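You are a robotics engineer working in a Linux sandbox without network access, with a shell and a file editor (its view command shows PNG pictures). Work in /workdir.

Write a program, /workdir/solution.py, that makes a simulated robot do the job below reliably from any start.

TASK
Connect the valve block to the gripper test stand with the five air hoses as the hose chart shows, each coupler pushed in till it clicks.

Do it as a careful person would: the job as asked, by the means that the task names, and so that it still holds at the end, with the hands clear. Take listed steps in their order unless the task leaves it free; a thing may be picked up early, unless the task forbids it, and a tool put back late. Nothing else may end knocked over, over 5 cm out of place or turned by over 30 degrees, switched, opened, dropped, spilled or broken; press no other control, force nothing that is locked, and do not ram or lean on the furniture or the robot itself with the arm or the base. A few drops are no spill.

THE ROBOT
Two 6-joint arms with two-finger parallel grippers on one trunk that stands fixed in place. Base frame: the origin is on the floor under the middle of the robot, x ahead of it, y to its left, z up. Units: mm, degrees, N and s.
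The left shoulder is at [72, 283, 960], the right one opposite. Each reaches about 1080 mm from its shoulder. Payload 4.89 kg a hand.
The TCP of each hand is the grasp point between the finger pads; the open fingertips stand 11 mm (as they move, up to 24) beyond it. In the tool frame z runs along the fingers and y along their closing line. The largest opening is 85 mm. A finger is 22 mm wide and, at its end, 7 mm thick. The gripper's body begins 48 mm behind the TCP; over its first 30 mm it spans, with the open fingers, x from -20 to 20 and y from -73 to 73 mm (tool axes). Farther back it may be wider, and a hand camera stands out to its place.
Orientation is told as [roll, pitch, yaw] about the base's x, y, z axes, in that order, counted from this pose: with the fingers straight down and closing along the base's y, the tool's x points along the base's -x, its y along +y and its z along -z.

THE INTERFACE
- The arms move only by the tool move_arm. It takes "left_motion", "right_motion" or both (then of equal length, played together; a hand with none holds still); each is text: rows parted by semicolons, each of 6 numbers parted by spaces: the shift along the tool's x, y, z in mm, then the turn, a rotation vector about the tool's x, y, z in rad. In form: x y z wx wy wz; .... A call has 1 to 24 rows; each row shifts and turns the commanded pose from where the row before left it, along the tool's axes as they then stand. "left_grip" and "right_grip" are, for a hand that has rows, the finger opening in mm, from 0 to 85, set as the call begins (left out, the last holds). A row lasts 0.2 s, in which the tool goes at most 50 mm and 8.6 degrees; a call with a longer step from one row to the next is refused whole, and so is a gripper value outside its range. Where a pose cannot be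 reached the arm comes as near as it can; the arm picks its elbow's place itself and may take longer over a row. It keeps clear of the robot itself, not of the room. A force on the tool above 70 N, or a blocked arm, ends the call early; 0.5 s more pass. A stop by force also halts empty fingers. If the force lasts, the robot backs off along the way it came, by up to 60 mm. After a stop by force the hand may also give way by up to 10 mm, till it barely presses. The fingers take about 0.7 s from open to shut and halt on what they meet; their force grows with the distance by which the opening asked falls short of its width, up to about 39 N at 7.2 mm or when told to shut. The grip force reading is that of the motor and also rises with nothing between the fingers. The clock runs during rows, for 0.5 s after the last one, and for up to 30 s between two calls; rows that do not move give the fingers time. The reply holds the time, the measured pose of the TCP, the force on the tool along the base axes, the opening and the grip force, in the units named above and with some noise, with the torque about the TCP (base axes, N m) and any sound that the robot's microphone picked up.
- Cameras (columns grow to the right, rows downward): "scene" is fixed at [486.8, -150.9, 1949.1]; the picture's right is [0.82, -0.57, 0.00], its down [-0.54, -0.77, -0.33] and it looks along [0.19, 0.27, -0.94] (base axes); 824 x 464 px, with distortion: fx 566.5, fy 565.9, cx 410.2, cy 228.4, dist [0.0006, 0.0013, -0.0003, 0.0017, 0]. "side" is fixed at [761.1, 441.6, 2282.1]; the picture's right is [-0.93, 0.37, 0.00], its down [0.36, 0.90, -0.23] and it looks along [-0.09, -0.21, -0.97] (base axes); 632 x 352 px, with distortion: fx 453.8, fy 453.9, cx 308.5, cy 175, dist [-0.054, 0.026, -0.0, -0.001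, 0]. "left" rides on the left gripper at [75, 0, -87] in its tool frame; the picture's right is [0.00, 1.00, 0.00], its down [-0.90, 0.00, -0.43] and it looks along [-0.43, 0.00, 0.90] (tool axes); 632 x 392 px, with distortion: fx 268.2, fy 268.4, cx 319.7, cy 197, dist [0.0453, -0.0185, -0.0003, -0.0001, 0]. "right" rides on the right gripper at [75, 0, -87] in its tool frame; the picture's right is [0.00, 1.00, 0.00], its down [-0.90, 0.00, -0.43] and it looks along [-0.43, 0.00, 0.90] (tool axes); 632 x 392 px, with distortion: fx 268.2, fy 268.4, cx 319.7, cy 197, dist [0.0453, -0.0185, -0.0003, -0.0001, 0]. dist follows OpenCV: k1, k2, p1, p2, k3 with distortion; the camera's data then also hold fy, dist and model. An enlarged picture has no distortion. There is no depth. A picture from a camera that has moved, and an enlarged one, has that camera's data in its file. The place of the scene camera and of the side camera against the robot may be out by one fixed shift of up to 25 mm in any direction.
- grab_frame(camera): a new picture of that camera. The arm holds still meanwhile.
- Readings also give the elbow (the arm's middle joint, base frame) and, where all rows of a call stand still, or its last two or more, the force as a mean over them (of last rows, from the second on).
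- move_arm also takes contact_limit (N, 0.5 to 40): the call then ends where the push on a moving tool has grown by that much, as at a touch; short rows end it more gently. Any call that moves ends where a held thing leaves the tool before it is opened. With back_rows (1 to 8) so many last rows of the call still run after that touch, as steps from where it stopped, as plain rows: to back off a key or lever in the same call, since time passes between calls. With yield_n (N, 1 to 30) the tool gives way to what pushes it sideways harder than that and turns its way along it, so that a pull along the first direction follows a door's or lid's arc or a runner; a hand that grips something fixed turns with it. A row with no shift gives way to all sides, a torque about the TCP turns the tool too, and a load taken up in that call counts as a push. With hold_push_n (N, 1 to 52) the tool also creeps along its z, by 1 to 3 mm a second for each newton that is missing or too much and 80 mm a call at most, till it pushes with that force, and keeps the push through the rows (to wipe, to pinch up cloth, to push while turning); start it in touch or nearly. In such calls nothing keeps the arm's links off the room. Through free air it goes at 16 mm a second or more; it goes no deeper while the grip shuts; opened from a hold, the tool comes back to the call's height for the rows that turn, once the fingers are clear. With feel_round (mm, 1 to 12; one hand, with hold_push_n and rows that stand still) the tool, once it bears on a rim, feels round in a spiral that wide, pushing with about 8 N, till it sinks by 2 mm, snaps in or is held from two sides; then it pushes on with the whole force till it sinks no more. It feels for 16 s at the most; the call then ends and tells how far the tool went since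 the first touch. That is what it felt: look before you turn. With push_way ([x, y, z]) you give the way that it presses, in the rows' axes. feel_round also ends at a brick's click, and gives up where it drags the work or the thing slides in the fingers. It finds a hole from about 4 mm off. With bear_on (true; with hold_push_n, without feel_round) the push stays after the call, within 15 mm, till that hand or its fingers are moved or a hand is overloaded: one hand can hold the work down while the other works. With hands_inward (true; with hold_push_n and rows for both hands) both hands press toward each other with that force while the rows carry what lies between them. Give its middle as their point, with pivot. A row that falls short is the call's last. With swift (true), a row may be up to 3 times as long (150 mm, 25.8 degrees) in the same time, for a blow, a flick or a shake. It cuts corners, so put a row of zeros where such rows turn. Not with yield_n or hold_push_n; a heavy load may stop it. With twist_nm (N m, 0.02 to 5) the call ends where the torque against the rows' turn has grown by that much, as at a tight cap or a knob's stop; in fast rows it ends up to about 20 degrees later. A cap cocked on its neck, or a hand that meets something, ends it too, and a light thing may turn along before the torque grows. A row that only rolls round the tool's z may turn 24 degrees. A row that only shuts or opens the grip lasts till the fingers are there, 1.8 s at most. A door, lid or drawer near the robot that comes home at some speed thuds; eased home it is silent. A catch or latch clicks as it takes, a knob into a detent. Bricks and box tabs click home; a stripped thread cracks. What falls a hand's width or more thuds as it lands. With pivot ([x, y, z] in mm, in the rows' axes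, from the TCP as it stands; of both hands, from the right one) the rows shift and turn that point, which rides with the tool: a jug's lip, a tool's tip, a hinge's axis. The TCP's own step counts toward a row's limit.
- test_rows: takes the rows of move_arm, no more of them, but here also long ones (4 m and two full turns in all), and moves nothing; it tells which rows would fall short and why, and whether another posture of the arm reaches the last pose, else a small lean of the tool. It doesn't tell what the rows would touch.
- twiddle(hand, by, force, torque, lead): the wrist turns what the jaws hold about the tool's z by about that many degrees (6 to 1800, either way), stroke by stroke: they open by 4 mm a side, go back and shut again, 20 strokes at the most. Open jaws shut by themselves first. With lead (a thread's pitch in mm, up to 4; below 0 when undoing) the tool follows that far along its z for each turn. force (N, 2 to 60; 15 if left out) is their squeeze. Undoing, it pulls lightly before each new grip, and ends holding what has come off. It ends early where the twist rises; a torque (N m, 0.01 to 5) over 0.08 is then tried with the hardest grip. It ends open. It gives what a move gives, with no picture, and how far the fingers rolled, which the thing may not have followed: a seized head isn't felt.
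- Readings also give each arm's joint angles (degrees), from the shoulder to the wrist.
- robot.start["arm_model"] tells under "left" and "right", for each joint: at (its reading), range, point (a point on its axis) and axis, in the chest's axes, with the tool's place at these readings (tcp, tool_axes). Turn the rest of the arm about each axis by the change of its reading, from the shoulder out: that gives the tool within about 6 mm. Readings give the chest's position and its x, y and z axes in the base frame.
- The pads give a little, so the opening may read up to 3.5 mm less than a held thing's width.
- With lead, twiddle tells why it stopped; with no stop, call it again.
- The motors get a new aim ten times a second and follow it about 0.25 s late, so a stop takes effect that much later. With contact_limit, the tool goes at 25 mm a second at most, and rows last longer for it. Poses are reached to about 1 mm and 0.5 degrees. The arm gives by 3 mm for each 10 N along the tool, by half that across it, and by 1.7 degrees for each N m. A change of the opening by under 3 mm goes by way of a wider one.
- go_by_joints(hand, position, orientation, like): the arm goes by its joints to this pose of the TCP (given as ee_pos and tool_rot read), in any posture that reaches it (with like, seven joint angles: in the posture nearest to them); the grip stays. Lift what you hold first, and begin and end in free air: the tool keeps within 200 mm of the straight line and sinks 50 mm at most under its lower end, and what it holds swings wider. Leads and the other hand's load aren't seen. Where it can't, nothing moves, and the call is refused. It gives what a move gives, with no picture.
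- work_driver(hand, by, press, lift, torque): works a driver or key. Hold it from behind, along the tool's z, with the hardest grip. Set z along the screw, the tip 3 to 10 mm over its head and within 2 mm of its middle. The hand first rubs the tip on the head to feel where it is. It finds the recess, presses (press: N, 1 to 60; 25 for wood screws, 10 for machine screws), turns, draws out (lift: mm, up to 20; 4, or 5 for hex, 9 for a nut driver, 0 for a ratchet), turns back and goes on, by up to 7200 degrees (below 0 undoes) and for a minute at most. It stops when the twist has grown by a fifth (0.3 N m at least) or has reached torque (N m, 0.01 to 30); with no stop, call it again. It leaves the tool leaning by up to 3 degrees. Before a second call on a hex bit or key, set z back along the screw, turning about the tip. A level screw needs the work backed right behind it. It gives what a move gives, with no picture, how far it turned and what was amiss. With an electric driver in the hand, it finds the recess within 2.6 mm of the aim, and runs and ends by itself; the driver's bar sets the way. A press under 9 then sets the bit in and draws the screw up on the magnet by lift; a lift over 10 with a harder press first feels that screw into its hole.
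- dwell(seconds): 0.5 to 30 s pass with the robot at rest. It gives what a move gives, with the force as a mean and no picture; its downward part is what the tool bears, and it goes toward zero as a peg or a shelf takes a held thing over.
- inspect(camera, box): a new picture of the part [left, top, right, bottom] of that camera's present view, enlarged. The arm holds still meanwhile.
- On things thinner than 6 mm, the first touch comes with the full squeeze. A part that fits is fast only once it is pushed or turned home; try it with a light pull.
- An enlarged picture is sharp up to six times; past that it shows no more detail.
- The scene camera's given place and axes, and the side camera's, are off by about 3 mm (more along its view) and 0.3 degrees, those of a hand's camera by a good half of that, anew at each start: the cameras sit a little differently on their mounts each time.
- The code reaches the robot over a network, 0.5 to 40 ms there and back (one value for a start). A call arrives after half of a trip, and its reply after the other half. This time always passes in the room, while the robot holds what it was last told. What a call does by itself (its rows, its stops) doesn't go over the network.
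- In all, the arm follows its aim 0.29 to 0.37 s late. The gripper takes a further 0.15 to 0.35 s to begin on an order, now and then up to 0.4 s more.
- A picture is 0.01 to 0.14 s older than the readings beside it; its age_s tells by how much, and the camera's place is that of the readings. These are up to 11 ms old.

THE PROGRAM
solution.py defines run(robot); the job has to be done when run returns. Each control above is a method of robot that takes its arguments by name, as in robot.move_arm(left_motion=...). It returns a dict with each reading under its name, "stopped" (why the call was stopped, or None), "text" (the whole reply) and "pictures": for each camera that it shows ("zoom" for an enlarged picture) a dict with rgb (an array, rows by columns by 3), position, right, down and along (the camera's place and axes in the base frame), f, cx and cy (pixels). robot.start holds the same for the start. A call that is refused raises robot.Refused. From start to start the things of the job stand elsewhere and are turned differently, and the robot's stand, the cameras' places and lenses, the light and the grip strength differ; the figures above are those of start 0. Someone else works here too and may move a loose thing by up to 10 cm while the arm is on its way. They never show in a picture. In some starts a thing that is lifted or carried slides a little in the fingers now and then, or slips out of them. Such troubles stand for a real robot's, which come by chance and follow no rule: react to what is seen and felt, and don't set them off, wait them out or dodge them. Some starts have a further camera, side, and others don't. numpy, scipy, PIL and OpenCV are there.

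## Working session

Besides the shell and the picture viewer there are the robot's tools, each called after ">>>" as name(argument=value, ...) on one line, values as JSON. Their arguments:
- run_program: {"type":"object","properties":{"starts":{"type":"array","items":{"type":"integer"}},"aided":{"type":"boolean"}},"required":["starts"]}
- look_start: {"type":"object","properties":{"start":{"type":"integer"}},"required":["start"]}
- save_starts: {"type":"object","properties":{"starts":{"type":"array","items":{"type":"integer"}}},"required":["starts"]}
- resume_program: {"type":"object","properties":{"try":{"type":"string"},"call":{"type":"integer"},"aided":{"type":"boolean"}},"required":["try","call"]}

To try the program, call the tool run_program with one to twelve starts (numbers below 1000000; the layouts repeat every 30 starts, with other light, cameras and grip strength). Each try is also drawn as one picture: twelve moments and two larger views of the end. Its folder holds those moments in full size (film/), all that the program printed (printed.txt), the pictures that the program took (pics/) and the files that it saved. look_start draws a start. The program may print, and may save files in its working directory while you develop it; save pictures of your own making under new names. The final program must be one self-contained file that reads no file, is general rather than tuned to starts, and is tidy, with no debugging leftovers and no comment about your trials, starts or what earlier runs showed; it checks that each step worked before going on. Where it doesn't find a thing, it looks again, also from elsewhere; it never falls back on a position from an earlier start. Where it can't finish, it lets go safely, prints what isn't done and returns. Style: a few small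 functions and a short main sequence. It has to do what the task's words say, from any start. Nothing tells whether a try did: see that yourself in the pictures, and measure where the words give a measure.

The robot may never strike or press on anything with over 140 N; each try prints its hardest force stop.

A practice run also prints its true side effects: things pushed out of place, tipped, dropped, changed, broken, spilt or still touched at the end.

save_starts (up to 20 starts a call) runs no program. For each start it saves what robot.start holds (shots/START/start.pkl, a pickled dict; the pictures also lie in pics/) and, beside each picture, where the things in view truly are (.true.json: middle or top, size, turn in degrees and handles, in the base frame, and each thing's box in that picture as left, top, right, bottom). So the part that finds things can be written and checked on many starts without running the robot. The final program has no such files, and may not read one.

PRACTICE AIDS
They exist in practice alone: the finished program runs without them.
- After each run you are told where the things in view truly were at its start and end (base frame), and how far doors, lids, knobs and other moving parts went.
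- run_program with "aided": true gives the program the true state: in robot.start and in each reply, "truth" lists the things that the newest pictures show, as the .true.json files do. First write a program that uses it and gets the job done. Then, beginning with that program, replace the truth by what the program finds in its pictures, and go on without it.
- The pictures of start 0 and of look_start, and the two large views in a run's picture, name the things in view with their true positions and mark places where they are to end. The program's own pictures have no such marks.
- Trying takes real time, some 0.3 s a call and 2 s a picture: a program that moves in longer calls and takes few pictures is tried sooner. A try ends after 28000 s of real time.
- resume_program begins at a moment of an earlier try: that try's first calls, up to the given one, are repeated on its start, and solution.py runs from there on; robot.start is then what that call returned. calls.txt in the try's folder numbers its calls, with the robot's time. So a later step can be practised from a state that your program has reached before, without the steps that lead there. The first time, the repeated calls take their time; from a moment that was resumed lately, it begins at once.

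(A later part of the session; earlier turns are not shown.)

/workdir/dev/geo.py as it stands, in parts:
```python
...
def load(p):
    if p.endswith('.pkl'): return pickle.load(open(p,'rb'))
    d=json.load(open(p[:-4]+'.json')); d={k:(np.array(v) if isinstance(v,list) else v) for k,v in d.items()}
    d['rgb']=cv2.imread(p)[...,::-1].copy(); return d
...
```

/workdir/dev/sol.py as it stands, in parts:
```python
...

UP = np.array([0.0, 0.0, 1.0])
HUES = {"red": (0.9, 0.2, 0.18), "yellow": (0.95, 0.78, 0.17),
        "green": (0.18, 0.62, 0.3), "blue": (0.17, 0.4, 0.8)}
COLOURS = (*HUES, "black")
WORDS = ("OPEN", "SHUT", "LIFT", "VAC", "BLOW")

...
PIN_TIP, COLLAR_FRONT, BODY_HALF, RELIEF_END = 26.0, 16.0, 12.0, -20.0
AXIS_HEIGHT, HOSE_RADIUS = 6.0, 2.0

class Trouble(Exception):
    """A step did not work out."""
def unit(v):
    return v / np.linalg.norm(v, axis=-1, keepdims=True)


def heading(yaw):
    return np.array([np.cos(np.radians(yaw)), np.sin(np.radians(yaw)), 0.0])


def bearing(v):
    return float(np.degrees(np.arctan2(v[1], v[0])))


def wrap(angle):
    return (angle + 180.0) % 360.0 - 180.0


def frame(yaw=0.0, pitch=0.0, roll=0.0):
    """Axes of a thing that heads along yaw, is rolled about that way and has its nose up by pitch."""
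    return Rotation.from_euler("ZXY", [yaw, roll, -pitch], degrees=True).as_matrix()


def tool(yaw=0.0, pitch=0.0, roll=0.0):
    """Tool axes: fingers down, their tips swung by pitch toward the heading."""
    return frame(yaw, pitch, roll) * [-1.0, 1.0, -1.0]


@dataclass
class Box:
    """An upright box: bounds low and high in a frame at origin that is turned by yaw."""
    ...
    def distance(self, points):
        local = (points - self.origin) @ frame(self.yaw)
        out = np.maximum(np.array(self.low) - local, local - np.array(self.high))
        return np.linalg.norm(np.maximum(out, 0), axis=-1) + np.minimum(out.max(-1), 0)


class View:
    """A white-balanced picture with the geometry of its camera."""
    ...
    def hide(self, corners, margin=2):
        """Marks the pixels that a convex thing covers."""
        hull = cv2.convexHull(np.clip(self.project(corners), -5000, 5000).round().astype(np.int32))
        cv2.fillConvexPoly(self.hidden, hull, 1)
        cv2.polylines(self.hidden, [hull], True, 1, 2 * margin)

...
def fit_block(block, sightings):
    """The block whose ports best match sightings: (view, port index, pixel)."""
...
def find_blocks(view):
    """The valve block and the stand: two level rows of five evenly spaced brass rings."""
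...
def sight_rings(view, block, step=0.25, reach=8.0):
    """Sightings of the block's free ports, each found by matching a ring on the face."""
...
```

View /workdir/v/x.png

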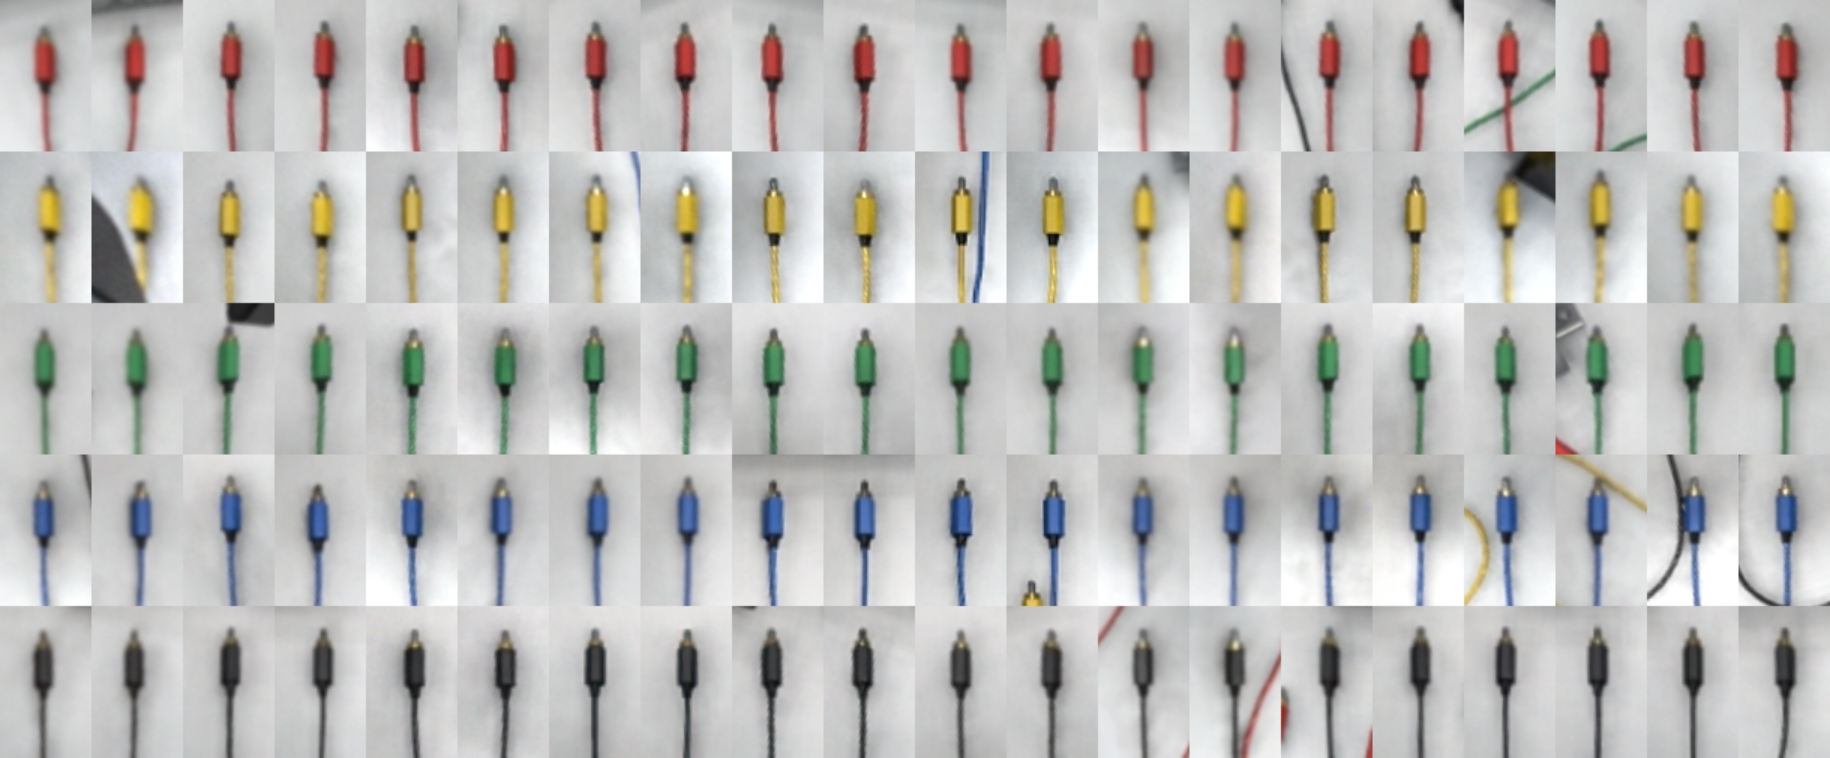

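```bash
cd /workdir && python - <<'E'
p='src/10_head.py'; s=open(p).read()
s=s.replace('''HUES = {"red": (0.9, 0.2, 0.18), "yellow": (0.95, 0.78, 0.17),
        "green": (0.18, 0.62, 0.3), "blue": (0.17, 0.4, 0.8)}
COLOURS = (*HUES, "black")
''','''# The hoses' colours, as shares of the brightness of a white surface next to them.
SHADES = {"red": (0.82, 0.3, 0.29), "yellow": (1.0, 0.86, 0.33), "green": (0.33, 0.65, 0.43),
          "blue": (0.31, 0.47, 0.77), "black": (0.29, 0.29, 0.29)}
COLOURS = tuple(SHADES)
''')
s=s.replace('UP = np.array([0.0, 0.0, 1.0])','AHEAD, LEFT, UP = np.eye(3)')
s=s.replace('''AXIS_HEIGHT, HOSE_RADIUS = 6.0, 2.0''','''AXIS_HEIGHT, HOSE_RADIUS, HOSE_LENGTH = 6.0, 2.0, 440.0''')
s=s.replace('''    return np.array([np.cos(np.radians(yaw)), np.sin(np.radians(yaw)), 0.0])
''','''    angle = np.radians(yaw)
    return np.stack([np.cos(angle), np.sin(angle), 0 * angle], -1)
''')
s=s.replace('''    return float(np.degrees(np.arctan2(v[1], v[0])))
''','''    return np.degrees(np.arctan2(v[..., 1], v[..., 0]))
''')
s=s.replace('''    return Rotation.from_euler("ZXY", [yaw, roll, -pitch], degrees=True).as_matrix()
''','''    angles = np.stack(np.broadcast_arrays(yaw, roll, np.negative(pitch)), -1)
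    return Rotation.from_euler("ZXY", angles, degrees=True).as_matrix()
''')
s=s.replace('''@dataclass
class Box:''','''def pose_at(place, offset=(0, 0, 0), yaw=0.0, pitch=0.0, roll=0.0):
    """The pose (x, y, z, yaw, pitch, roll) that brings the tool's point offset to place."""
    return np.r_[place - tool(yaw, pitch, roll) @ offset, yaw, pitch, roll]


def shifted(pose, by):
    return pose + np.r_[by, 0, 0, 0]


def track(poses, pace=45.0, turn=8.0):
    """The way through poses in even steps of at most pace and turn."""
    steps = [poses[0]]
    for a, b in zip(poses, poses[1:]):
        count = max(np.linalg.norm((b - a)[:3]) / pace, np.abs(b - a)[3:].sum() / turn)
        steps.extend(np.linspace(a, b, int(count) + 2)[1:])
    return np.array(steps)


@dataclass
class Box:''')
open(p,'w').write(s)
E
cat > src/15_arm.py <<'E'
# ---------------------------------------------------------------- the arms

FINGERTIP, PAD_HALF = 24.0, 11.0
WRIST_BACK, WRIST_LINK, WRIST_SIDE, UPPER_ARM, FOREARM = 242.0, 100.0, 134.0, 425.0, 392.0
# Balls (x, y, z, radius) in tool axes that cover the nearly shut gripper, its camera and the flange.
HAND = np.array([(x, side * y, z, r) for side in (-1, 1) for y, z, r, half in
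                 [(16, 20, 4, 7), (20, 12, 7, 4), (20, 0, 7, 4), (22, -14, 10, 8), (34, -30, 12, 8),
                  (45, -46, 12, 8), (54, -62, 12, 8), (40, -80, 16, 6)] for x in (-half, half)]
                + [(0, 0, z, 42) for z in (-115, -150, -195, -WRIST_BACK)] + [(75, 0, -92, 28), (-40, 0, -115, 25)])


class Arm:
    """One arm: its moves, its readings and the room that it takes up."""

    def __init__(self, robot, name):
        self.robot, self.name, self.side = robot, name, 1 if name == "left" else -1
        self.base = np.add(robot.start["chest position"], robot.start["arm_model"][name]["point"][0])
        self.home = np.r_[self.base + (380, -130 * self.side, 310), 0, 0, 0]
        self.pose, self.blocks = self.home, {}
        self.read(robot.start)

    def read(self, reply):
        turn = Rotation.from_euler("xyz", reply[f"{self.name}_tool_rot"], degrees=True)
        yaw, roll, dip = turn.as_euler("ZXY", degrees=True)
        self.pose = np.r_[reply[f"{self.name}_ee_pos"], self.pose[3] + wrap(yaw - self.pose[3]), -dip, roll]
        self.width = reply[f"{self.name}_gripper_width"]
        self.force = np.array(reply.get(f"{self.name}_mean force", reply[f"{self.name}_ft_force"]))

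    def place_of(self, offset):
        return self.pose[:3] + np.asarray(offset) @ tool(*self.pose[3:]).T

    def play(self, rows, grip=None, **options):
        if grip is not None:
            options[f"{self.name}_grip"] = grip
        options[f"{self.name}_motion"] = ";".join(" ".join(f"{v:.5f}" for v in row) for row in rows)
        reply = self.robot.move_arm(**options)
        self.read(reply)
        return reply

    def move(self, *poses, pace=45.0, rest=1, **options):
        """Moves from the measured pose through poses, unless it is stopped; gives the last reply."""
        steps = track([self.pose, *poses], pace)
        axes = tool(*steps[:, 3:].T)
        shifts = np.einsum("nij,ni->nj", axes[:-1], np.diff(steps[:, :3], axis=0))
        turns = Rotation.from_matrix(axes[:-1].transpose(0, 2, 1) @ axes[1:]).as_rotvec()
        rows = np.r_[np.c_[shifts, turns], np.zeros((rest, 6))]
        for part in np.array_split(rows, (len(rows) + 23) // 24):
            reply = self.play(part, **options)
            if reply["stopped"]:
                break
        return reply

    def go(self, *poses, **options):
        """A move through free air that has to arrive."""
        stopped = self.move(*poses, **options)["stopped"]
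        if stopped or np.linalg.norm((self.pose - poses[-1])[:3]) > 25:
            raise Trouble(f"the {self.name} hand did not arrive: {stopped or 'out of reach'}")

    def grip(self, opening):
        self.play(np.zeros((1, 6)), grip=opening)

    def look(self, box=None):
        """A picture from this hand, or an enlarged part of it, with the fingers marked as hidden."""
        if box is None:
            view = View(self.robot.grab_frame(camera=self.name)["pictures"][self.name])
        else:
            view = View(self.robot.inspect(camera=self.name, box=[int(v) for v in box])["pictures"]["zoom"])
        gap = self.width / 2 - 3
        for side in (-1, 1):
            sections = [(14, gap, gap + 18, FINGERTIP + 2), (22, gap, 75, -35), (22, gap, 75, -60)]
            view.hide(self.place_of([(x, side * y, z) for half, inner, outer, z in sections
                                     for x in (-half, half) for y in (inner, outer)]))
        return view

    def clearance(self, poses, boxes):
        """For each pose the least gap between the arm and the boxes; negative out of reach."""
        axes = tool(*poses[:, 3:].T)
        wrist = poses[:, :3] - WRIST_BACK * axes[..., 2]
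        out = wrist - self.base
        swing = bearing(out) + self.side * np.degrees(np.arcsin(WRIST_SIDE / np.hypot(*out[:, :2].T).clip(140)))
        outward = self.side * heading(swing + 90)
        inner = wrist - WRIST_LINK * self.side * unit(np.cross(axes[..., 2], outward))
        outer = inner + WRIST_SIDE * outward
        span = np.linalg.norm(outer - self.base, axis=1, keepdims=True)
        line = (outer - self.base) / span
        along = (span ** 2 + UPPER_ARM ** 2 - FOREARM ** 2) / (2 * span)
        rise = np.sqrt(np.maximum(UPPER_ARM ** 2 - along ** 2, 0))
        elbow = self.base + along * line + rise * self.side * np.cross(line, outward)
        links = [(inner + wrist) / 2, inner, (inner + outer) / 2, outer + 22 * outward,
                 *np.linspace(outer, elbow, 8)]
        balls = np.concatenate([poses[:, None, :3] + HAND[:, :3] @ axes.transpose(0, 2, 1), np.stack(links, 1)], 1)
        radii = np.r_[HAND[:, 3], [44] * len(links)]
        gap = np.min([(box.distance(balls) - radii).min(1) for box in boxes], axis=0)
        within = (span[:, 0] < UPPER_ARM + FOREARM - 12) & (np.abs(poses[:, 3] - swing) < 170)
        return np.where(within, gap, -1.0)


E
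cat > dev/log.py <<'E'
# ---- development logging (not part of the final program)
import pickle, os
np.set_printoptions(precision=1, suppress=True, linewidth=200)
LOG = open('log.txt', 'a')
def log(*a):
    print(*a, file=LOG, flush=True)
class Spy:
    def __init__(s, robot): s.r, s.start, s.Refused, s.n, s.k, s.last = robot, robot.start, robot.Refused, 0, 0, robot.start
    def __getattr__(s, name):
        def call(**kw):
            r = getattr(s.r, name)(**kw); s.k += 1; s.last = r
            if name in ('grab_frame', 'inspect'):
                s.n += 1; p = list(r['pictures'].values())[0]; side = kw['camera']
                d = {k: v for k, v in p.items() if k != 'rgb'}
                d.update(side=side, ee=r[side + '_ee_pos'], rot=r[side + '_tool_rot'], width=r[side + '_gripper_width'], truth=r.get('truth'), box=kw.get('box'),
                         png=cv2.imencode('.png', p['rgb'][..., ::-1])[1].tobytes())
                pickle.dump(d, open(f'p{s.n:03d}.pk', 'wb')); log(f'  [{s.k}] picture {s.n} {side} {kw.get("box")}')
            elif name == 'move_arm':
                side = 'left' if 'left_motion' in kw else 'right'
                extra = [l[:110] for l in r['text'].split('\n') if not l.startswith(('left_', 'right_', 'chest', 't:', 'left joints', 'right joints'))]
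                log(f'  [{s.k}] t={r["t"]:.0f} {side[0]} rows={kw[side + "_motion"].count(";") + 1}', {k: v for k, v in kw.items() if 'motion' not in k} or '', r[side + '_ee_pos'], r[side + '_tool_rot'],
                    'f', r.get(side + '_mean force', r[side + '_ft_force']), 'w', r[side + '_gripper_width'], r[side + '_gripper_force'], *extra)
            return r
        return call
E
cat > dev/m_survey.py <<'E'
def run(robot):
    robot = Spy(robot)
    L, R = Arm(robot, 'left'), Arm(robot, 'right')
    R.go(R.home, grip=85)
    L.go(np.array([600, 130, 1120, 0, 45, 0.]), grip=85, rest=2)
    f = L.look(); blocks = find_blocks(f)
    z = L.look([130, 30, 510, 265])
    blocks = [fit_block(b, sight_rings(f, b) + sight_rings(z, b))[0] for b in blocks]
    log(blocks)
    mid = (blocks[0].middle + blocks[1].middle) / 2
    def measure(arm, b, dy):
        S = []
        for back, up in ((45, 110), (110, 70)):
            arm.go(pose_at(b.middle + (-back, dy, up), pitch=6), rest=2)
            v = arm.look([140, 120, 500, 343]); s = sight_rings(v, b); S += s
            log(arm.name, len(s), fit_block(b, s) if len(s) > 2 else None)
        log(arm.name, 'both', fit_block(b, S))
    measure(L, blocks[0], 0); measure(L, blocks[1], 40)
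    L.go(pose_at(mid + (-170, -15, 300), pitch=-5), rest=2)
    L.look(); L.look([0, 0, 330, 260]); L.look([302, 0, 632, 260]); L.look([0, 0, 330, 204]); 
    L.go(L.home)
    measure(R, blocks[1], 0)
    R.go(R.home)
E
cat > mk.sh <<'E'
#!/bin/bash
# development build: sources + logging + a main
cd /workdir; cat src/[0-8]*.py > dev/sol.py; cat src/[0-8]*.py dev/log.py "$@" > solution.py
E
chmod +x mk.sh; ./mk.sh dev/m_survey.py; python - <<'E'
import sys,pickle; sys.path.insert(0,'/workdir/dev')
from sol import *
class R: start=pickle.load(open('/workdir/shots/0/start.pkl','rb'))
for n in ('left','right'):
    a=Arm(R,n); print(a.pose,a.home)
    for p in R.start['arm_model'][n]['point'][3:]:
        p=np.array(p)+[0,0,960]; print(p,a.clearance(a.pose[None],[Box(p,0,(0,0,0),(0,0,0))]))
E
```

```text
[ 535.1  326.4 1226.6    0.    -0.     0. ] [ 440.   289.9 1270.1    0.     0.     0. ]
[  43.2  411.5 1384.6] [-37.07227559]
[ 424.7  444.4 1468.5] [-37.05218942]
[ 435.6  317.8 1468.5] [-43.83617374]
[ 535.2  326.4 1368.5] [-33.89938274]
[ 459.  -119.2 1210.1    0.    -0.     0. ] [ 440.  -290.1 1270.1    0.     0.     0. ]
[  53.  -415.2 1385. ] [-36.87743672]
[ 412.4 -273.9 1452.1] [-36.91298898]
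[ 365.9 -155.7 1452.1] [-43.89533004]
[ 459.  -119.1 1352.1] [-33.99937502]
```

>>> run_program(starts=[12,13,14,15,16,17,18,19,20,21,22,23])

```text
start 12: the program crashed; ended at 4 s after 3 calls; force stops 0; side effects: none; picture: runs/010_start12/film.png
truly, at the start (base frame, mm): green air hose middle [696.0, 348.0, 863.0]; green coupler middle [825.0, 379.0, 866.0], turned -92.0 degrees; green coupler middle [822.0, 307.0, 866.0], turned -92.0 degrees; red air hose middle [636.0, 213.0, 865.0]; red coupler middle [755.0, 276.0, 866.0], turned -77.0 degrees; red coupler middle [767.0, 205.0, 866.0], turned -80.0 degrees; black air hose middle [646.0, 159.0, 863.0]; black coupler middle [775.0, 128.0, 866.0], turned -118.0 degrees; black coupler middle [740.0, 66.0, 866.0], turned -119.0 degrees; blue air hose middle [637.0, -102.0, 863.0]; blue coupler middle [760.0, -35.0, 866.0], turned -71.0 degrees; blue coupler middle [761.0, -108.0, 866.0], turned -78.0 degrees; yellow air hose middle [683.0, -209.0, 863.0]; yellow coupler middle [816.0, -193.0, 866.0], turned -98.0 degrees; yellow coupler middle [804.0, -265.0, 866.0], turned -101.0 degrees
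truly, at the end (base frame, mm): green air hose middle [696.0, 348.0, 863.0]; green coupler middle [825.0, 379.0, 866.0], turned -92.0 degrees; green coupler middle [822.0, 307.0, 866.0], turned -92.0 degrees; red air hose middle [636.0, 213.0, 865.0]; red coupler middle [755.0, 276.0, 866.0], turned -77.0 degrees; red coupler middle [767.0, 205.0, 866.0], turned -80.0 degrees; black air hose middle [646.0, 159.0, 863.0]; black coupler middle [775.0, 128.0, 866.0], turned -118.0 degrees; black coupler middle [740.0, 66.0, 866.0], turned -119.0 degrees; blue air hose middle [637.0, -102.0, 863.0]; blue coupler middle [760.0, -35.0, 866.0], turned -71.0 degrees; blue coupler middle [761.0, -108.0, 866.0], turned -78.0 degrees; yellow air hose middle [683.0, -209.0, 863.0]; yellow coupler middle [816.0, -193.0, 866.0], turned -98.0 degrees; yellow coupler middle [804.0, -265.0, 866.0], turned -101.0 degrees; hose chart middle [997.0, 106.0, 1019.0], turned -89.0 degrees
Traceback (most recent call last):
  File "solution.py", line 353, in run
    f = L.look(); blocks = find_blocks(f)
  File "solution.py", line 221, in look
    view = View(self.robot.grab_frame(camera=self.name)["pictures"][self.name])
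                ~~~~~~~~~~~~~~~~~~~~~^^^^^^^^^^^^^^^^^^
  File "solution.py", line 338, in call
    d.update(side=side, ee=r[side + '_ee_pos'], rot=r[side + '_tool_rot'], width=r[side + '_gripper_width'], truth=r.get('truth'), box=kw.get('box'),
                           ~^^^^^^^^^^^^^^^^^^
KeyError: 'left_ee_pos'

start 13: the program crashed; ended at 4 s after 3 calls; force stops 0; side effects: none; picture: runs/010_start13/film.png
truly, at the start (base frame, mm): green air hose middle [755.0, 511.0, 863.0]; green coupler middle [888.0, 502.0, 866.0], turned -109.0 degrees; green coupler middle [864.0, 434.0, 866.0], turned -109.0 degrees; red air hose middle [621.0, 290.0, 863.0]; red coupler middle [754.0, 283.0, 866.0], turned -109.0 degrees; red coupler middle [731.0, 214.0, 866.0], turned -109.0 degrees; black air hose middle [651.0, 183.0, 863.0]; black coupler middle [792.0, 153.0, 866.0], turned -109.0 degrees; black coupler middle [739.0, 98.0, 866.0], turned -119.0 degrees; blue air hose middle [647.0, 60.0, 863.0]; blue coupler middle [777.0, 28.0, 866.0], turned -110.0 degrees; blue coupler middle [740.0, -32.0, 866.0], turned -122.0 degrees; yellow air hose middle [679.0, -105.0, 863.0]; yellow coupler middle [812.0, -115.0, 866.0], turned -110.0 degrees; yellow coupler middle [788.0, -183.0, 866.0], turned -110.0 degrees
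truly, at the end (base frame, mm): green air hose middle [755.0, 511.0, 863.0]; green coupler middle [888.0, 502.0, 866.0], turned -109.0 degrees; green coupler middle [864.0, 434.0, 866.0], turned -109.0 degrees; red air hose middle [621.0, 290.0, 863.0]; red coupler middle [754.0, 283.0, 866.0], turned -109.0 degrees; red coupler middle [731.0, 214.0, 866.0], turned -109.0 degrees; black air hose middle [651.0, 183.0, 863.0]; black coupler middle [792.0, 153.0, 866.0], turned -109.0 degrees; black coupler middle [739.0, 98.0, 866.0], turned -119.0 degrees; blue air hose middle [647.0, 60.0, 863.0]; blue coupler middle [777.0, 28.0, 866.0], turned -110.0 degrees; blue coupler middle [740.0, -32.0, 866.0], turned -122.0 degrees; yellow air hose middle [679.0, -105.0, 863.0]; yellow coupler middle [812.0, -115.0, 866.0], turned -110.0 degrees; yellow coupler middle [788.0, -183.0, 866.0], turned -110.0 degrees; hose chart middle [992.0, 114.0, 1019.0], turned -87.0 degrees
Traceback (most recent call last):
  File "solution.py", line 353, in run
    f = L.look(); blocks = find_blocks(f)
  File "solution.py", line 221, in look
    view = View(self.robot.grab_frame(camera=self.name)["pictures"][self.name])
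                ~~~~~~~~~~~~~~~~~~~~~^^^^^^^^^^^^^^^^^^
  File "solution.py", line 338, in call
    d.update(side=side, ee=r[side + '_ee_pos'], rot=r[side + '_tool_rot'], width=r[side + '_gripper_width'], truth=r.get('truth'), box=kw.get('box'),
                           ~^^^^^^^^^^^^^^^^^^
KeyError: 'left_ee_pos'

start 14: the program crashed; ended at 4 s after 3 calls; force stops 0; side effects: none; picture: runs/010_start14/film.png
truly, at the start (base frame, mm): green air hose middle [744.0, 387.0, 863.0]; green coupler middle [864.0, 444.0, 866.0], turned -80.0 degrees; green coupler middle [876.0, 373.0, 866.0], turned -80.0 degrees; red air hose middle [642.0, 176.0, 864.0]; red coupler middle [765.0, 223.0, 866.0], turned -84.0 degrees; red coupler middle [773.0, 152.0, 866.0], turned -84.0 degrees; black air hose middle [597.0, 131.0, 863.0]; black coupler middle [725.0, 98.0, 866.0], turned -120.0 degrees; black coupler middle [690.0, 35.0, 866.0], turned -119.0 degrees; blue air hose middle [675.0, -57.0, 863.0]; blue coupler middle [789.0, 12.0, 866.0], turned -74.0 degrees; blue coupler middle [808.0, -57.0, 866.0], turned -74.0 degrees; yellow air hose middle [562.0, -180.0, 863.0]; yellow coupler middle [693.0, -201.0, 866.0], turned -115.0 degrees; yellow coupler middle [663.0, -267.0, 866.0], turned -115.0 degrees
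truly, at the end (base frame, mm): green air hose middle [744.0, 387.0, 863.0]; green coupler middle [864.0, 444.0, 866.0], turned -80.0 degrees; green coupler middle [876.0, 373.0, 866.0], turned -80.0 degrees; red air hose middle [642.0, 176.0, 864.0]; red coupler middle [765.0, 223.0, 866.0], turned -84.0 degrees; red coupler middle [773.0, 152.0, 866.0], turned -84.0 degrees; black air hose middle [597.0, 131.0, 863.0]; black coupler middle [725.0, 98.0, 866.0], turned -120.0 degrees; black coupler middle [690.0, 35.0, 866.0], turned -119.0 degrees; blue air hose middle [675.0, -57.0, 863.0]; blue coupler middle [789.0, 12.0, 866.0], turned -74.0 degrees; blue coupler middle [808.0, -57.0, 866.0], turned -74.0 degrees; yellow air hose middle [562.0, -180.0, 863.0]; yellow coupler middle [693.0, -201.0, 866.0], turned -115.0 degrees; yellow coupler middle [663.0, -267.0, 866.0], turned -115.0 degrees; hose chart middle [993.0, 62.0, 1019.0], turned -87.0 degrees
Traceback (most recent call last):
  File "solution.py", line 353, in run
    f = L.look(); blocks = find_blocks(f)
  File "solution.py", line 221, in look
    view = View(self.robot.grab_frame(camera=self.name)["pictures"][self.name])
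                ~~~~~~~~~~~~~~~~~~~~~^^^^^^^^^^^^^^^^^^
  File "solution.py", line 338, in call
    d.update(side=side, ee=r[side + '_ee_pos'], rot=r[side + '_tool_rot'], width=r[side + '_gripper_width'], truth=r.get('truth'), box=kw.get('box'),
                           ~^^^^^^^^^^^^^^^^^^
KeyError: 'left_ee_pos'

start 15: the program crashed; ended at 4 s after 3 calls; force stops 0; side effects: none; picture: runs/010_start15/film.png
truly, at the start (base frame, mm): green air hose middle [757.0, 370.0, 863.0]; green coupler middle [852.0, 461.0, 866.0], turned -63.0 degrees; green coupler middle [885.0, 397.0, 866.0], turned -63.0 degrees; red air hose middle [662.0, 343.0, 863.0]; red coupler middle [794.0, 359.0, 866.0], turned -99.0 degrees; red coupler middle [783.0, 288.0, 866.0], turned -99.0 degrees; black air hose middle [600.0, 48.0, 863.0]; black coupler middle [704.0, 131.0, 866.0], turned -67.0 degrees; black coupler middle [732.0, 65.0, 866.0], turned -67.0 degrees; blue air hose middle [601.0, -172.0, 863.0]; blue coupler middle [682.0, -67.0, 866.0], turned -53.0 degrees; blue coupler middle [725.0, -124.0, 866.0], turned -53.0 degrees; yellow air hose middle [756.0, -257.0, 863.0]; yellow coupler middle [889.0, -245.0, 866.0], turned -100.0 degrees; yellow coupler middle [876.0, -315.0, 866.0], turned -100.0 degrees
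truly, at the end (base frame, mm): green air hose middle [757.0, 370.0, 863.0]; green coupler middle [852.0, 461.0, 866.0], turned -63.0 degrees; green coupler middle [885.0, 397.0, 866.0], turned -63.0 degrees; red air hose middle [662.0, 343.0, 863.0]; red coupler middle [794.0, 359.0, 866.0], turned -99.0 degrees; red coupler middle [783.0, 288.0, 866.0], turned -99.0 degrees; black air hose middle [600.0, 48.0, 863.0]; black coupler middle [704.0, 131.0, 866.0], turned -67.0 degrees; black coupler middle [732.0, 65.0, 866.0], turned -67.0 degrees; blue air hose middle [601.0, -172.0, 863.0]; blue coupler middle [682.0, -67.0, 866.0], turned -53.0 degrees; blue coupler middle [725.0, -124.0, 866.0], turned -53.0 degrees; yellow air hose middle [756.0, -257.0, 863.0]; yellow coupler middle [889.0, -245.0, 866.0], turned -100.0 degrees; yellow coupler middle [876.0, -315.0, 866.0], turned -100.0 degrees; hose chart middle [990.0, 97.0, 1019.0], turned -89.0 degrees
Traceback (most recent call last):
  File "solution.py", line 353, in run
    f = L.look(); blocks = find_blocks(f)
  File "solution.py", line 221, in look
    view = View(self.robot.grab_frame(camera=self.name)["pictures"][self.name])
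                ~~~~~~~~~~~~~~~~~~~~~^^^^^^^^^^^^^^^^^^
  File "solution.py", line 338, in call
    d.update(side=side, ee=r[side + '_ee_pos'], rot=r[side + '_tool_rot'], width=r[side + '_gripper_width'], truth=r.get('truth'), box=kw.get('box'),
                           ~^^^^^^^^^^^^^^^^^^
KeyError: 'left_ee_pos'

start 16: the program crashed; ended at 4 s after 3 calls; force stops 0; side effects: none; picture: runs/010_start16/film.png
truly, at the start (base frame, mm): green air hose middle [463.0, 230.0, 860.0]; green coupler middle [573.0, 304.0, 866.0], turned -71.0 degrees; green coupler middle [596.0, 236.0, 866.0], turned -74.0 degrees; red air hose middle [590.0, 173.0, 863.0]; red coupler middle [712.0, 225.0, 866.0], turned -82.0 degrees; red coupler middle [722.0, 154.0, 866.0], turned -82.0 degrees; black air hose middle [557.0, 45.0, 863.0]; black coupler middle [671.0, 113.0, 866.0], turned -74.0 degrees; black coupler middle [690.0, 44.0, 866.0], turned -74.0 degrees; blue air hose middle [521.0, -73.0, 863.0]; blue coupler middle [636.0, -32.0, 866.0], turned -90.0 degrees; blue coupler middle [661.0, -100.0, 866.0], turned -92.0 degrees; yellow air hose middle [623.0, -295.0, 863.0]; yellow coupler middle [747.0, -247.0, 866.0], turned -85.0 degrees; yellow coupler middle [754.0, -319.0, 866.0], turned -85.0 degrees
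truly, at the end (base frame, mm): green air hose middle [463.0, 230.0, 860.0]; green coupler middle [573.0, 304.0, 866.0], turned -71.0 degrees; green coupler middle [596.0, 236.0, 866.0], turned -74.0 degrees; red air hose middle [590.0, 173.0, 863.0]; red coupler middle [712.0, 225.0, 866.0], turned -82.0 degrees; red coupler middle [722.0, 154.0, 866.0], turned -82.0 degrees; black air hose middle [557.0, 45.0, 863.0]; black coupler middle [671.0, 113.0, 866.0], turned -74.0 degrees; black coupler middle [690.0, 44.0, 866.0], turned -74.0 degrees; blue air hose middle [521.0, -73.0, 863.0]; blue coupler middle [636.0, -32.0, 866.0], turned -90.0 degrees; blue coupler middle [661.0, -100.0, 866.0], turned -92.0 degrees; yellow air hose middle [623.0, -295.0, 863.0]; yellow coupler middle [747.0, -247.0, 866.0], turned -85.0 degrees; yellow coupler middle [754.0, -319.0, 866.0], turned -85.0 degrees; hose chart middle [942.0, 62.0, 1019.0], turned -88.0 degrees
Traceback (most recent call last):
  File "solution.py", line 353, in run
    f = L.look(); blocks = find_blocks(f)
  File "solution.py", line 221, in look
    view = View(self.robot.grab_frame(camera=self.name)["pictures"][self.name])
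                ~~~~~~~~~~~~~~~~~~~~~^^^^^^^^^^^^^^^^^^
  File "solution.py", line 338, in call
    d.update(side=side, ee=r[side + '_ee_pos'], rot=r[side + '_tool_rot'], width=r[side + '_gripper_width'], truth=r.get('truth'), box=kw.get('box'),
                           ~^^^^^^^^^^^^^^^^^^
KeyError: 'left_ee_pos'

start 17: the program crashed; ended at 4 s after 3 calls; force stops 0; side effects: none; picture: runs/010_start17/film.png
truly, at the start (base frame, mm): green air hose middle [576.0, 294.0, 863.0]; green coupler middle [655.0, 401.0, 866.0], turned -52.0 degrees; green coupler middle [699.0, 343.0, 866.0], turned -52.0 degrees; red air hose middle [515.0, 147.0, 863.0]; red coupler middle [610.0, 240.0, 866.0], turned -61.0 degrees; red coupler middle [644.0, 177.0, 866.0], turned -61.0 degrees; black air hose middle [599.0, 2.0, 863.0]; black coupler middle [686.0, 102.0, 866.0], turned -58.0 degrees; black coupler middle [725.0, 42.0, 866.0], turned -58.0 degrees; blue air hose middle [539.0, -57.0, 864.0]; blue coupler middle [669.0, -30.0, 866.0], turned -91.0 degrees; blue coupler middle [665.0, -103.0, 866.0], turned -96.0 degrees; yellow air hose middle [520.0, -229.0, 863.0]; yellow coupler middle [624.0, -146.0, 866.0], turned -67.0 degrees; yellow coupler middle [653.0, -212.0, 866.0], turned -67.0 degrees
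truly, at the end (base frame, mm): green air hose middle [576.0, 294.0, 863.0]; green coupler middle [655.0, 401.0, 866.0], turned -52.0 degrees; green coupler middle [699.0, 343.0, 866.0], turned -52.0 degrees; red air hose middle [515.0, 147.0, 863.0]; red coupler middle [610.0, 240.0, 866.0], turned -61.0 degrees; red coupler middle [644.0, 177.0, 866.0], turned -61.0 degrees; black air hose middle [599.0, 2.0, 863.0]; black coupler middle [686.0, 102.0, 866.0], turned -58.0 degrees; black coupler middle [725.0, 42.0, 866.0], turned -58.0 degrees; blue air hose middle [539.0, -57.0, 864.0]; blue coupler middle [669.0, -30.0, 866.0], turned -91.0 degrees; blue coupler middle [665.0, -103.0, 866.0], turned -96.0 degrees; yellow air hose middle [520.0, -229.0, 863.0]; yellow coupler middle [624.0, -146.0, 866.0], turned -67.0 degrees; yellow coupler middle [653.0, -212.0, 866.0], turned -67.0 degrees; hose chart middle [883.0, 54.0, 1019.0], turned -91.0 degrees
Traceback (most recent call last):
  File "solution.py", line 353, in run
    f = L.look(); blocks = find_blocks(f)
  File "solution.py", line 221, in look
    view = View(self.robot.grab_frame(camera=self.name)["pictures"][self.name])
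                ~~~~~~~~~~~~~~~~~~~~~^^^^^^^^^^^^^^^^^^
  File "solution.py", line 338, in call
    d.update(side=side, ee=r[side + '_ee_pos'], rot=r[side + '_tool_rot'], width=r[side + '_gripper_width'], truth=r.get('truth'), box=kw.get('box'),
                           ~^^^^^^^^^^^^^^^^^^
KeyError: 'left_ee_pos'

start 18: the program crashed; ended at 4 s after 3 calls; force stops 0; side effects: none; picture: runs/010_start18/film.png
truly, at the start (base frame, mm): green air hose middle [609.0, 495.0, 863.0]; green coupler middle [741.0, 511.0, 866.0], turned -99.0 degrees; green coupler middle [730.0, 439.0, 866.0], turned -99.0 degrees; red air hose middle [599.0, 385.0, 863.0]; red coupler middle [729.0, 357.0, 866.0], turned -118.0 degrees; red coupler middle [696.0, 293.0, 866.0], turned -118.0 degrees; black air hose middle [535.0, 160.0, 863.0]; black coupler middle [664.0, 195.0, 866.0], turned -91.0 degrees; black coupler middle [663.0, 123.0, 866.0], turned -91.0 degrees; blue air hose middle [535.0, -36.0, 863.0]; blue coupler middle [630.0, 58.0, 866.0], turned -61.0 degrees; blue coupler middle [665.0, -5.0, 866.0], turned -61.0 degrees; yellow air hose middle [624.0, -258.0, 863.0]; yellow coupler middle [742.0, -197.0, 866.0], turned -78.0 degrees; yellow coupler middle [757.0, -267.0, 866.0], turned -78.0 degrees; beige lamp supply middle [690.0, -430.0, 1015.0], turned -90.0 degrees
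truly, at the end (base frame, mm): green air hose middle [609.0, 495.0, 863.0]; green coupler middle [741.0, 511.0, 866.0], turned -99.0 degrees; green coupler middle [730.0, 439.0, 866.0], turned -99.0 degrees; red air hose middle [599.0, 385.0, 863.0]; red coupler middle [729.0, 357.0, 866.0], turned -118.0 degrees; red coupler middle [696.0, 293.0, 866.0], turned -118.0 degrees; black air hose middle [535.0, 160.0, 863.0]; black coupler middle [664.0, 195.0, 866.0], turned -91.0 degrees; black coupler middle [663.0, 123.0, 866.0], turned -91.0 degrees; blue air hose middle [535.0, -36.0, 863.0]; blue coupler middle [630.0, 58.0, 866.0], turned -61.0 degrees; blue coupler middle [665.0, -5.0, 866.0], turned -61.0 degrees; yellow air hose middle [624.0, -258.0, 863.0]; yellow coupler middle [742.0, -197.0, 866.0], turned -78.0 degrees; yellow coupler middle [757.0, -267.0, 866.0], turned -78.0 degrees; hose chart middle [948.0, 126.0, 1019.0], turned -89.0 degrees
Traceback (most recent call last):
  File "solution.py", line 353, in run
    f = L.look(); blocks = find_blocks(f)
  File "solution.py", line 221, in look
    view = View(self.robot.grab_frame(camera=self.name)["pictures"][self.name])
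                ~~~~~~~~~~~~~~~~~~~~~^^^^^^^^^^^^^^^^^^
  File "solution.py", line 338, in call
    d.update(side=side, ee=r[side + '_ee_pos'], rot=r[side + '_tool_rot'], width=r[side + '_gripper_width'], truth=r.get('truth'), box=kw.get('box'),
                           ~^^^^^^^^^^^^^^^^^^
KeyError: 'left_ee_pos'

start 19: the program crashed; ended at 5 s after 3 calls; force stops 0; side effects: none; picture: runs/010_start19/film.png
truly, at the start (base frame, mm): green air hose middle [673.0, 595.0, 859.0]; green coupler middle [798.0, 550.0, 866.0], turned -126.0 degrees; green coupler middle [756.0, 491.0, 866.0], turned -126.0 degrees; red air hose middle [526.0, 246.0, 863.0]; red coupler middle [615.0, 344.0, 866.0], turned -58.0 degrees; red coupler middle [653.0, 283.0, 866.0], turned -58.0 degrees; black air hose middle [517.0, 106.0, 864.0]; black coupler middle [633.0, 176.0, 866.0], turned -72.0 degrees; black coupler middle [647.0, 109.0, 866.0], turned -74.0 degrees; blue air hose middle [486.0, 30.0, 863.0]; blue coupler middle [612.0, 54.0, 866.0], turned -95.0 degrees; blue coupler middle [615.0, -10.0, 866.0], turned -93.0 degrees; yellow air hose middle [668.0, -129.0, 863.0]; yellow coupler middle [798.0, -159.0, 866.0], turned -119.0 degrees; yellow coupler middle [763.0, -222.0, 866.0], turned -119.0 degrees
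truly, at the end (base frame, mm): green air hose middle [673.0, 595.0, 859.0]; green coupler middle [798.0, 550.0, 866.0], turned -126.0 degrees; green coupler middle [756.0, 491.0, 866.0], turned -126.0 degrees; red air hose middle [526.0, 246.0, 863.0]; red coupler middle [615.0, 344.0, 866.0], turned -58.0 degrees; red coupler middle [653.0, 283.0, 866.0], turned -58.0 degrees; black air hose middle [517.0, 106.0, 864.0]; black coupler middle [633.0, 176.0, 866.0], turned -72.0 degrees; black coupler middle [647.0, 109.0, 866.0], turned -74.0 degrees; blue air hose middle [486.0, 30.0, 863.0]; blue coupler middle [612.0, 54.0, 866.0], turned -95.0 degrees; blue coupler middle [615.0, -10.0, 866.0], turned -93.0 degrees; yellow air hose middle [668.0, -129.0, 863.0]; yellow coupler middle [798.0, -159.0, 866.0], turned -119.0 degrees; yellow coupler middle [763.0, -222.0, 866.0], turned -119.0 degrees; hose chart middle [894.0, 175.0, 1019.0], turned -90.0 degrees
Traceback (most recent call last):
  File "solution.py", line 353, in run
    f = L.look(); blocks = find_blocks(f)
  File "solution.py", line 221, in look
    view = View(self.robot.grab_frame(camera=self.name)["pictures"][self.name])
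                ~~~~~~~~~~~~~~~~~~~~~^^^^^^^^^^^^^^^^^^
  File "solution.py", line 338, in call
    d.update(side=side, ee=r[side + '_ee_pos'], rot=r[side + '_tool_rot'], width=r[side + '_gripper_width'], truth=r.get('truth'), box=kw.get('box'),
                           ~^^^^^^^^^^^^^^^^^^
KeyError: 'left_ee_pos'

start 20: the program crashed; ended at 4 s after 3 calls; force stops 0; side effects: none; picture: runs/010_start20/film.png
truly, at the start (base frame, mm): green air hose middle [700.0, 313.0, 864.0]; green coupler middle [791.0, 409.0, 866.0], turned -58.0 degrees; green coupler middle [828.0, 348.0, 866.0], turned -63.0 degrees; red air hose middle [663.0, 226.0, 863.0]; red coupler middle [793.0, 261.0, 866.0], turned -91.0 degrees; red coupler middle [789.0, 192.0, 866.0], turned -87.0 degrees; black air hose middle [594.0, 148.0, 864.0]; black coupler middle [707.0, 220.0, 866.0], turned -75.0 degrees; black coupler middle [727.0, 149.0, 866.0], turned -74.0 degrees; blue air hose middle [640.0, -28.0, 863.0]; blue coupler middle [772.0, -12.0, 866.0], turned -99.0 degrees; blue coupler middle [761.0, -83.0, 866.0], turned -99.0 degrees; yellow air hose middle [606.0, -257.0, 863.0]; yellow coupler middle [724.0, -195.0, 866.0], turned -78.0 degrees; yellow coupler middle [739.0, -266.0, 866.0], turned -78.0 degrees
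truly, at the end (base frame, mm): green air hose middle [700.0, 313.0, 864.0]; green coupler middle [791.0, 409.0, 866.0], turned -58.0 degrees; green coupler middle [828.0, 348.0, 866.0], turned -63.0 degrees; red air hose middle [663.0, 226.0, 863.0]; red coupler middle [793.0, 261.0, 866.0], turned -91.0 degrees; red coupler middle [789.0, 192.0, 866.0], turned -87.0 degrees; black air hose middle [594.0, 148.0, 864.0]; black coupler middle [707.0, 220.0, 866.0], turned -75.0 degrees; black coupler middle [727.0, 149.0, 866.0], turned -74.0 degrees; blue air hose middle [640.0, -28.0, 863.0]; blue coupler middle [772.0, -12.0, 866.0], turned -99.0 degrees; blue coupler middle [761.0, -83.0, 866.0], turned -99.0 degrees; yellow air hose middle [606.0, -257.0, 863.0]; yellow coupler middle [724.0, -195.0, 866.0], turned -78.0 degrees; yellow coupler middle [739.0, -266.0, 866.0], turned -78.0 degrees; hose chart middle [986.0, 56.0, 1019.0], turned -89.0 degrees
Traceback (most recent call last):
  File "solution.py", line 353, in run
    f = L.look(); blocks = find_blocks(f)
  File "solution.py", line 221, in look
    view = View(self.robot.grab_frame(camera=self.name)["pictures"][self.name])
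                ~~~~~~~~~~~~~~~~~~~~~^^^^^^^^^^^^^^^^^^
  File "solution.py", line 338, in call
    d.update(side=side, ee=r[side + '_ee_pos'], rot=r[side + '_tool_rot'], width=r[side + '_gripper_width'], truth=r.get('truth'), box=kw.get('box'),
                           ~^^^^^^^^^^^^^^^^^^
KeyError: 'left_ee_pos'

start 21: the program crashed; ended at 4 s after 3 calls; force stops 0; side effects: none; picture: runs/010_start21/film.png
truly, at the start (base frame, mm): green air hose middle [600.0, 340.0, 863.0]; green coupler middle [690.0, 438.0, 866.0], turned -58.0 degrees; green coupler middle [728.0, 376.0, 866.0], turned -58.0 degrees; red air hose middle [541.0, 197.0, 863.0]; red coupler middle [671.0, 227.0, 866.0], turned -93.0 degrees; red coupler middle [668.0, 156.0, 866.0], turned -93.0 degrees; black air hose middle [557.0, 36.0, 863.0]; black coupler middle [689.0, 70.0, 866.0], turned -90.0 degrees; black coupler middle [679.0, 10.0, 866.0], turned -83.0 degrees; blue air hose middle [580.0, -48.0, 864.0]; blue coupler middle [711.0, -68.0, 866.0], turned -114.0 degrees; blue coupler middle [682.0, -133.0, 866.0], turned -116.0 degrees; yellow air hose middle [559.0, -272.0, 863.0]; yellow coupler middle [685.0, -230.0, 866.0], turned -87.0 degrees; yellow coupler middle [689.0, -302.0, 866.0], turned -87.0 degrees
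truly, at the end (base frame, mm): green air hose middle [600.0, 340.0, 863.0]; green coupler middle [690.0, 438.0, 866.0], turned -58.0 degrees; green coupler middle [728.0, 376.0, 866.0], turned -58.0 degrees; red air hose middle [541.0, 197.0, 863.0]; red coupler middle [671.0, 227.0, 866.0], turned -93.0 degrees; red coupler middle [668.0, 156.0, 866.0], turned -93.0 degrees; black air hose middle [557.0, 36.0, 863.0]; black coupler middle [689.0, 70.0, 866.0], turned -90.0 degrees; black coupler middle [679.0, 10.0, 866.0], turned -83.0 degrees; blue air hose middle [580.0, -48.0, 864.0]; blue coupler middle [711.0, -68.0, 866.0], turned -114.0 degrees; blue coupler middle [682.0, -133.0, 866.0], turned -116.0 degrees; yellow air hose middle [559.0, -272.0, 863.0]; yellow coupler middle [685.0, -230.0, 866.0], turned -87.0 degrees; yellow coupler middle [689.0, -302.0, 866.0], turned -87.0 degrees; hose chart middle [944.0, 75.0, 1019.0], turned -90.0 degrees
Traceback (most recent call last):
  File "solution.py", line 353, in run
    f = L.look(); blocks = find_blocks(f)
  File "solution.py", line 221, in look
    view = View(self.robot.grab_frame(camera=self.name)["pictures"][self.name])
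                ~~~~~~~~~~~~~~~~~~~~~^^^^^^^^^^^^^^^^^^
  File "solution.py", line 338, in call
    d.update(side=side, ee=r[side + '_ee_pos'], rot=r[side + '_tool_rot'], width=r[side + '_gripper_width'], truth=r.get('truth'), box=kw.get('box'),
                           ~^^^^^^^^^^^^^^^^^^
KeyError: 'left_ee_pos'

start 22: the program crashed; ended at 4 s after 3 calls; force stops 0; side effects: none; picture: runs/010_start22/film.png
truly, at the start (base frame, mm): green air hose middle [667.0, 349.0, 864.0]; green coupler middle [772.0, 426.0, 866.0], turned -70.0 degrees; green coupler middle [802.0, 360.0, 866.0], turned -69.0 degrees; red air hose middle [613.0, 272.0, 863.0]; red coupler middle [743.0, 254.0, 866.0], turned -109.0 degrees; red coupler middle [718.0, 188.0, 866.0], turned -117.0 degrees; black air hose middle [601.0, 75.0, 863.0]; black coupler middle [733.0, 88.0, 866.0], turned -100.0 degrees; black coupler middle [721.0, 19.0, 866.0], turned -98.0 degrees; blue air hose middle [669.0, -40.0, 863.0]; blue coupler middle [789.0, 18.0, 866.0], turned -76.0 degrees; blue coupler middle [801.0, -52.0, 866.0], turned -80.0 degrees; yellow air hose middle [597.0, -269.0, 863.0]; yellow coupler middle [707.0, -194.0, 866.0], turned -71.0 degrees; yellow coupler middle [730.0, -262.0, 866.0], turned -71.0 degrees; beige lamp supply middle [740.0, -480.0, 1015.0], turned -90.0 degrees
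truly, at the end (base frame, mm): green air hose middle [667.0, 349.0, 864.0]; green coupler middle [772.0, 426.0, 866.0], turned -70.0 degrees; green coupler middle [802.0, 360.0, 866.0], turned -69.0 degrees; red air hose middle [613.0, 272.0, 863.0]; red coupler middle [743.0, 254.0, 866.0], turned -109.0 degrees; red coupler middle [718.0, 188.0, 866.0], turned -117.0 degrees; black air hose middle [601.0, 75.0, 863.0]; black coupler middle [733.0, 88.0, 866.0], turned -100.0 degrees; black coupler middle [721.0, 19.0, 866.0], turned -98.0 degrees; blue air hose middle [669.0, -40.0, 863.0]; blue coupler middle [789.0, 18.0, 866.0], turned -76.0 degrees; blue coupler middle [801.0, -52.0, 866.0], turned -80.0 degrees; yellow air hose middle [597.0, -269.0, 863.0]; yellow coupler middle [707.0, -194.0, 866.0], turned -71.0 degrees; yellow coupler middle [730.0, -262.0, 866.0], turned -71.0 degrees; hose chart middle [996.0, 86.0, 1019.0], turned -91.0 degrees
Traceback (most recent call last):
  File "solution.py", line 353, in run
    f = L.look(); blocks = find_blocks(f)
  File "solution.py", line 221, in look
    view = View(self.robot.grab_frame(camera=self.name)["pictures"][self.name])
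                ~~~~~~~~~~~~~~~~~~~~~^^^^^^^^^^^^^^^^^^
  File "solution.py", line 338, in call
    d.update(side=side, ee=r[side + '_ee_pos'], rot=r[side + '_tool_rot'], width=r[side + '_gripper_width'], truth=r.get('truth'), box=kw.get('box'),
                           ~^^^^^^^^^^^^^^^^^^
KeyError: 'left_ee_pos'

start 23: the program crashed; ended at 4 s after 3 calls; force stops 0; side effects: none; picture: runs/010_start23/film.png
truly, at the start (base frame, mm): green air hose middle [623.0, 354.0, 864.0]; green coupler middle [750.0, 395.0, 866.0], turned -87.0 degrees; green coupler middle [752.0, 323.0, 866.0], turned -89.0 degrees; red air hose middle [653.0, 256.0, 864.0]; red coupler middle [784.0, 270.0, 866.0], turned -96.0 degrees; red coupler middle [774.0, 198.0, 866.0], turned -100.0 degrees; black air hose middle [564.0, 145.0, 863.0]; black coupler middle [697.0, 139.0, 866.0], turned -108.0 degrees; black coupler middle [675.0, 71.0, 866.0], turned -108.0 degrees; blue air hose middle [680.0, -20.0, 863.0]; blue coupler middle [782.0, 64.0, 866.0], turned -66.0 degrees; blue coupler middle [812.0, -1.0, 866.0], turned -66.0 degrees; yellow air hose middle [649.0, -144.0, 863.0]; yellow coupler middle [783.0, -162.0, 866.0], turned -115.0 degrees; yellow coupler middle [752.0, -227.0, 866.0], turned -115.0 degrees
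truly, at the end (base frame, mm): green air hose middle [623.0, 354.0, 864.0]; green coupler middle [750.0, 395.0, 866.0], turned -87.0 degrees; green coupler middle [752.0, 323.0, 866.0], turned -89.0 degrees; red air hose middle [653.0, 256.0, 864.0]; red coupler middle [784.0, 270.0, 866.0], turned -96.0 degrees; red coupler middle [774.0, 198.0, 866.0], turned -100.0 degrees; black air hose middle [564.0, 145.0, 863.0]; black coupler middle [697.0, 139.0, 866.0], turned -108.0 degrees; black coupler middle [675.0, 71.0, 866.0], turned -108.0 degrees; blue air hose middle [680.0, -20.0, 863.0]; blue coupler middle [782.0, 64.0, 866.0], turned -66.0 degrees; blue coupler middle [812.0, -1.0, 866.0], turned -66.0 degrees; yellow air hose middle [649.0, -144.0, 863.0]; yellow coupler middle [783.0, -162.0, 866.0], turned -115.0 degrees; yellow coupler middle [752.0, -227.0, 866.0], turned -115.0 degrees; hose chart middle [993.0, 140.0, 1019.0], turned -86.0 degrees
Traceback (most recent call last):
  File "solution.py", line 353, in run
    f = L.look(); blocks = find_blocks(f)
  File "solution.py", line 221, in look
    view = View(self.robot.grab_frame(camera=self.name)["pictures"][self.name])
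                ~~~~~~~~~~~~~~~~~~~~~^^^^^^^^^^^^^^^^^^
  File "solution.py", line 338, in call
    d.update(side=side, ee=r[side + '_ee_pos'], rot=r[side + '_tool_rot'], width=r[side + '_gripper_width'], truth=r.get('truth'), box=kw.get('box'),
                           ~^^^^^^^^^^^^^^^^^^
KeyError: 'left_ee_pos'
```

```bash
cd /workdir && python - <<'E'
p='dev/log.py'; s=open(p).read()
s=s.replace("s.k += 1; s.last = r\n","s.k += 1\n            if 'left_ee_pos' in r: s.last = r\n            if 'truth' in r: s.truth = r['truth']\n")
s=s.replace("ee=r[side + '_ee_pos'], rot=r[side + '_tool_rot'], width=r[side + '_gripper_width']","ee=s.last[side + '_ee_pos'], rot=s.last[side + '_tool_rot'], width=s.last[side + '_gripper_width']")
open(p,'w').write(s)
E
./mk.sh dev/m_survey.py
```

```text
(no output)
```

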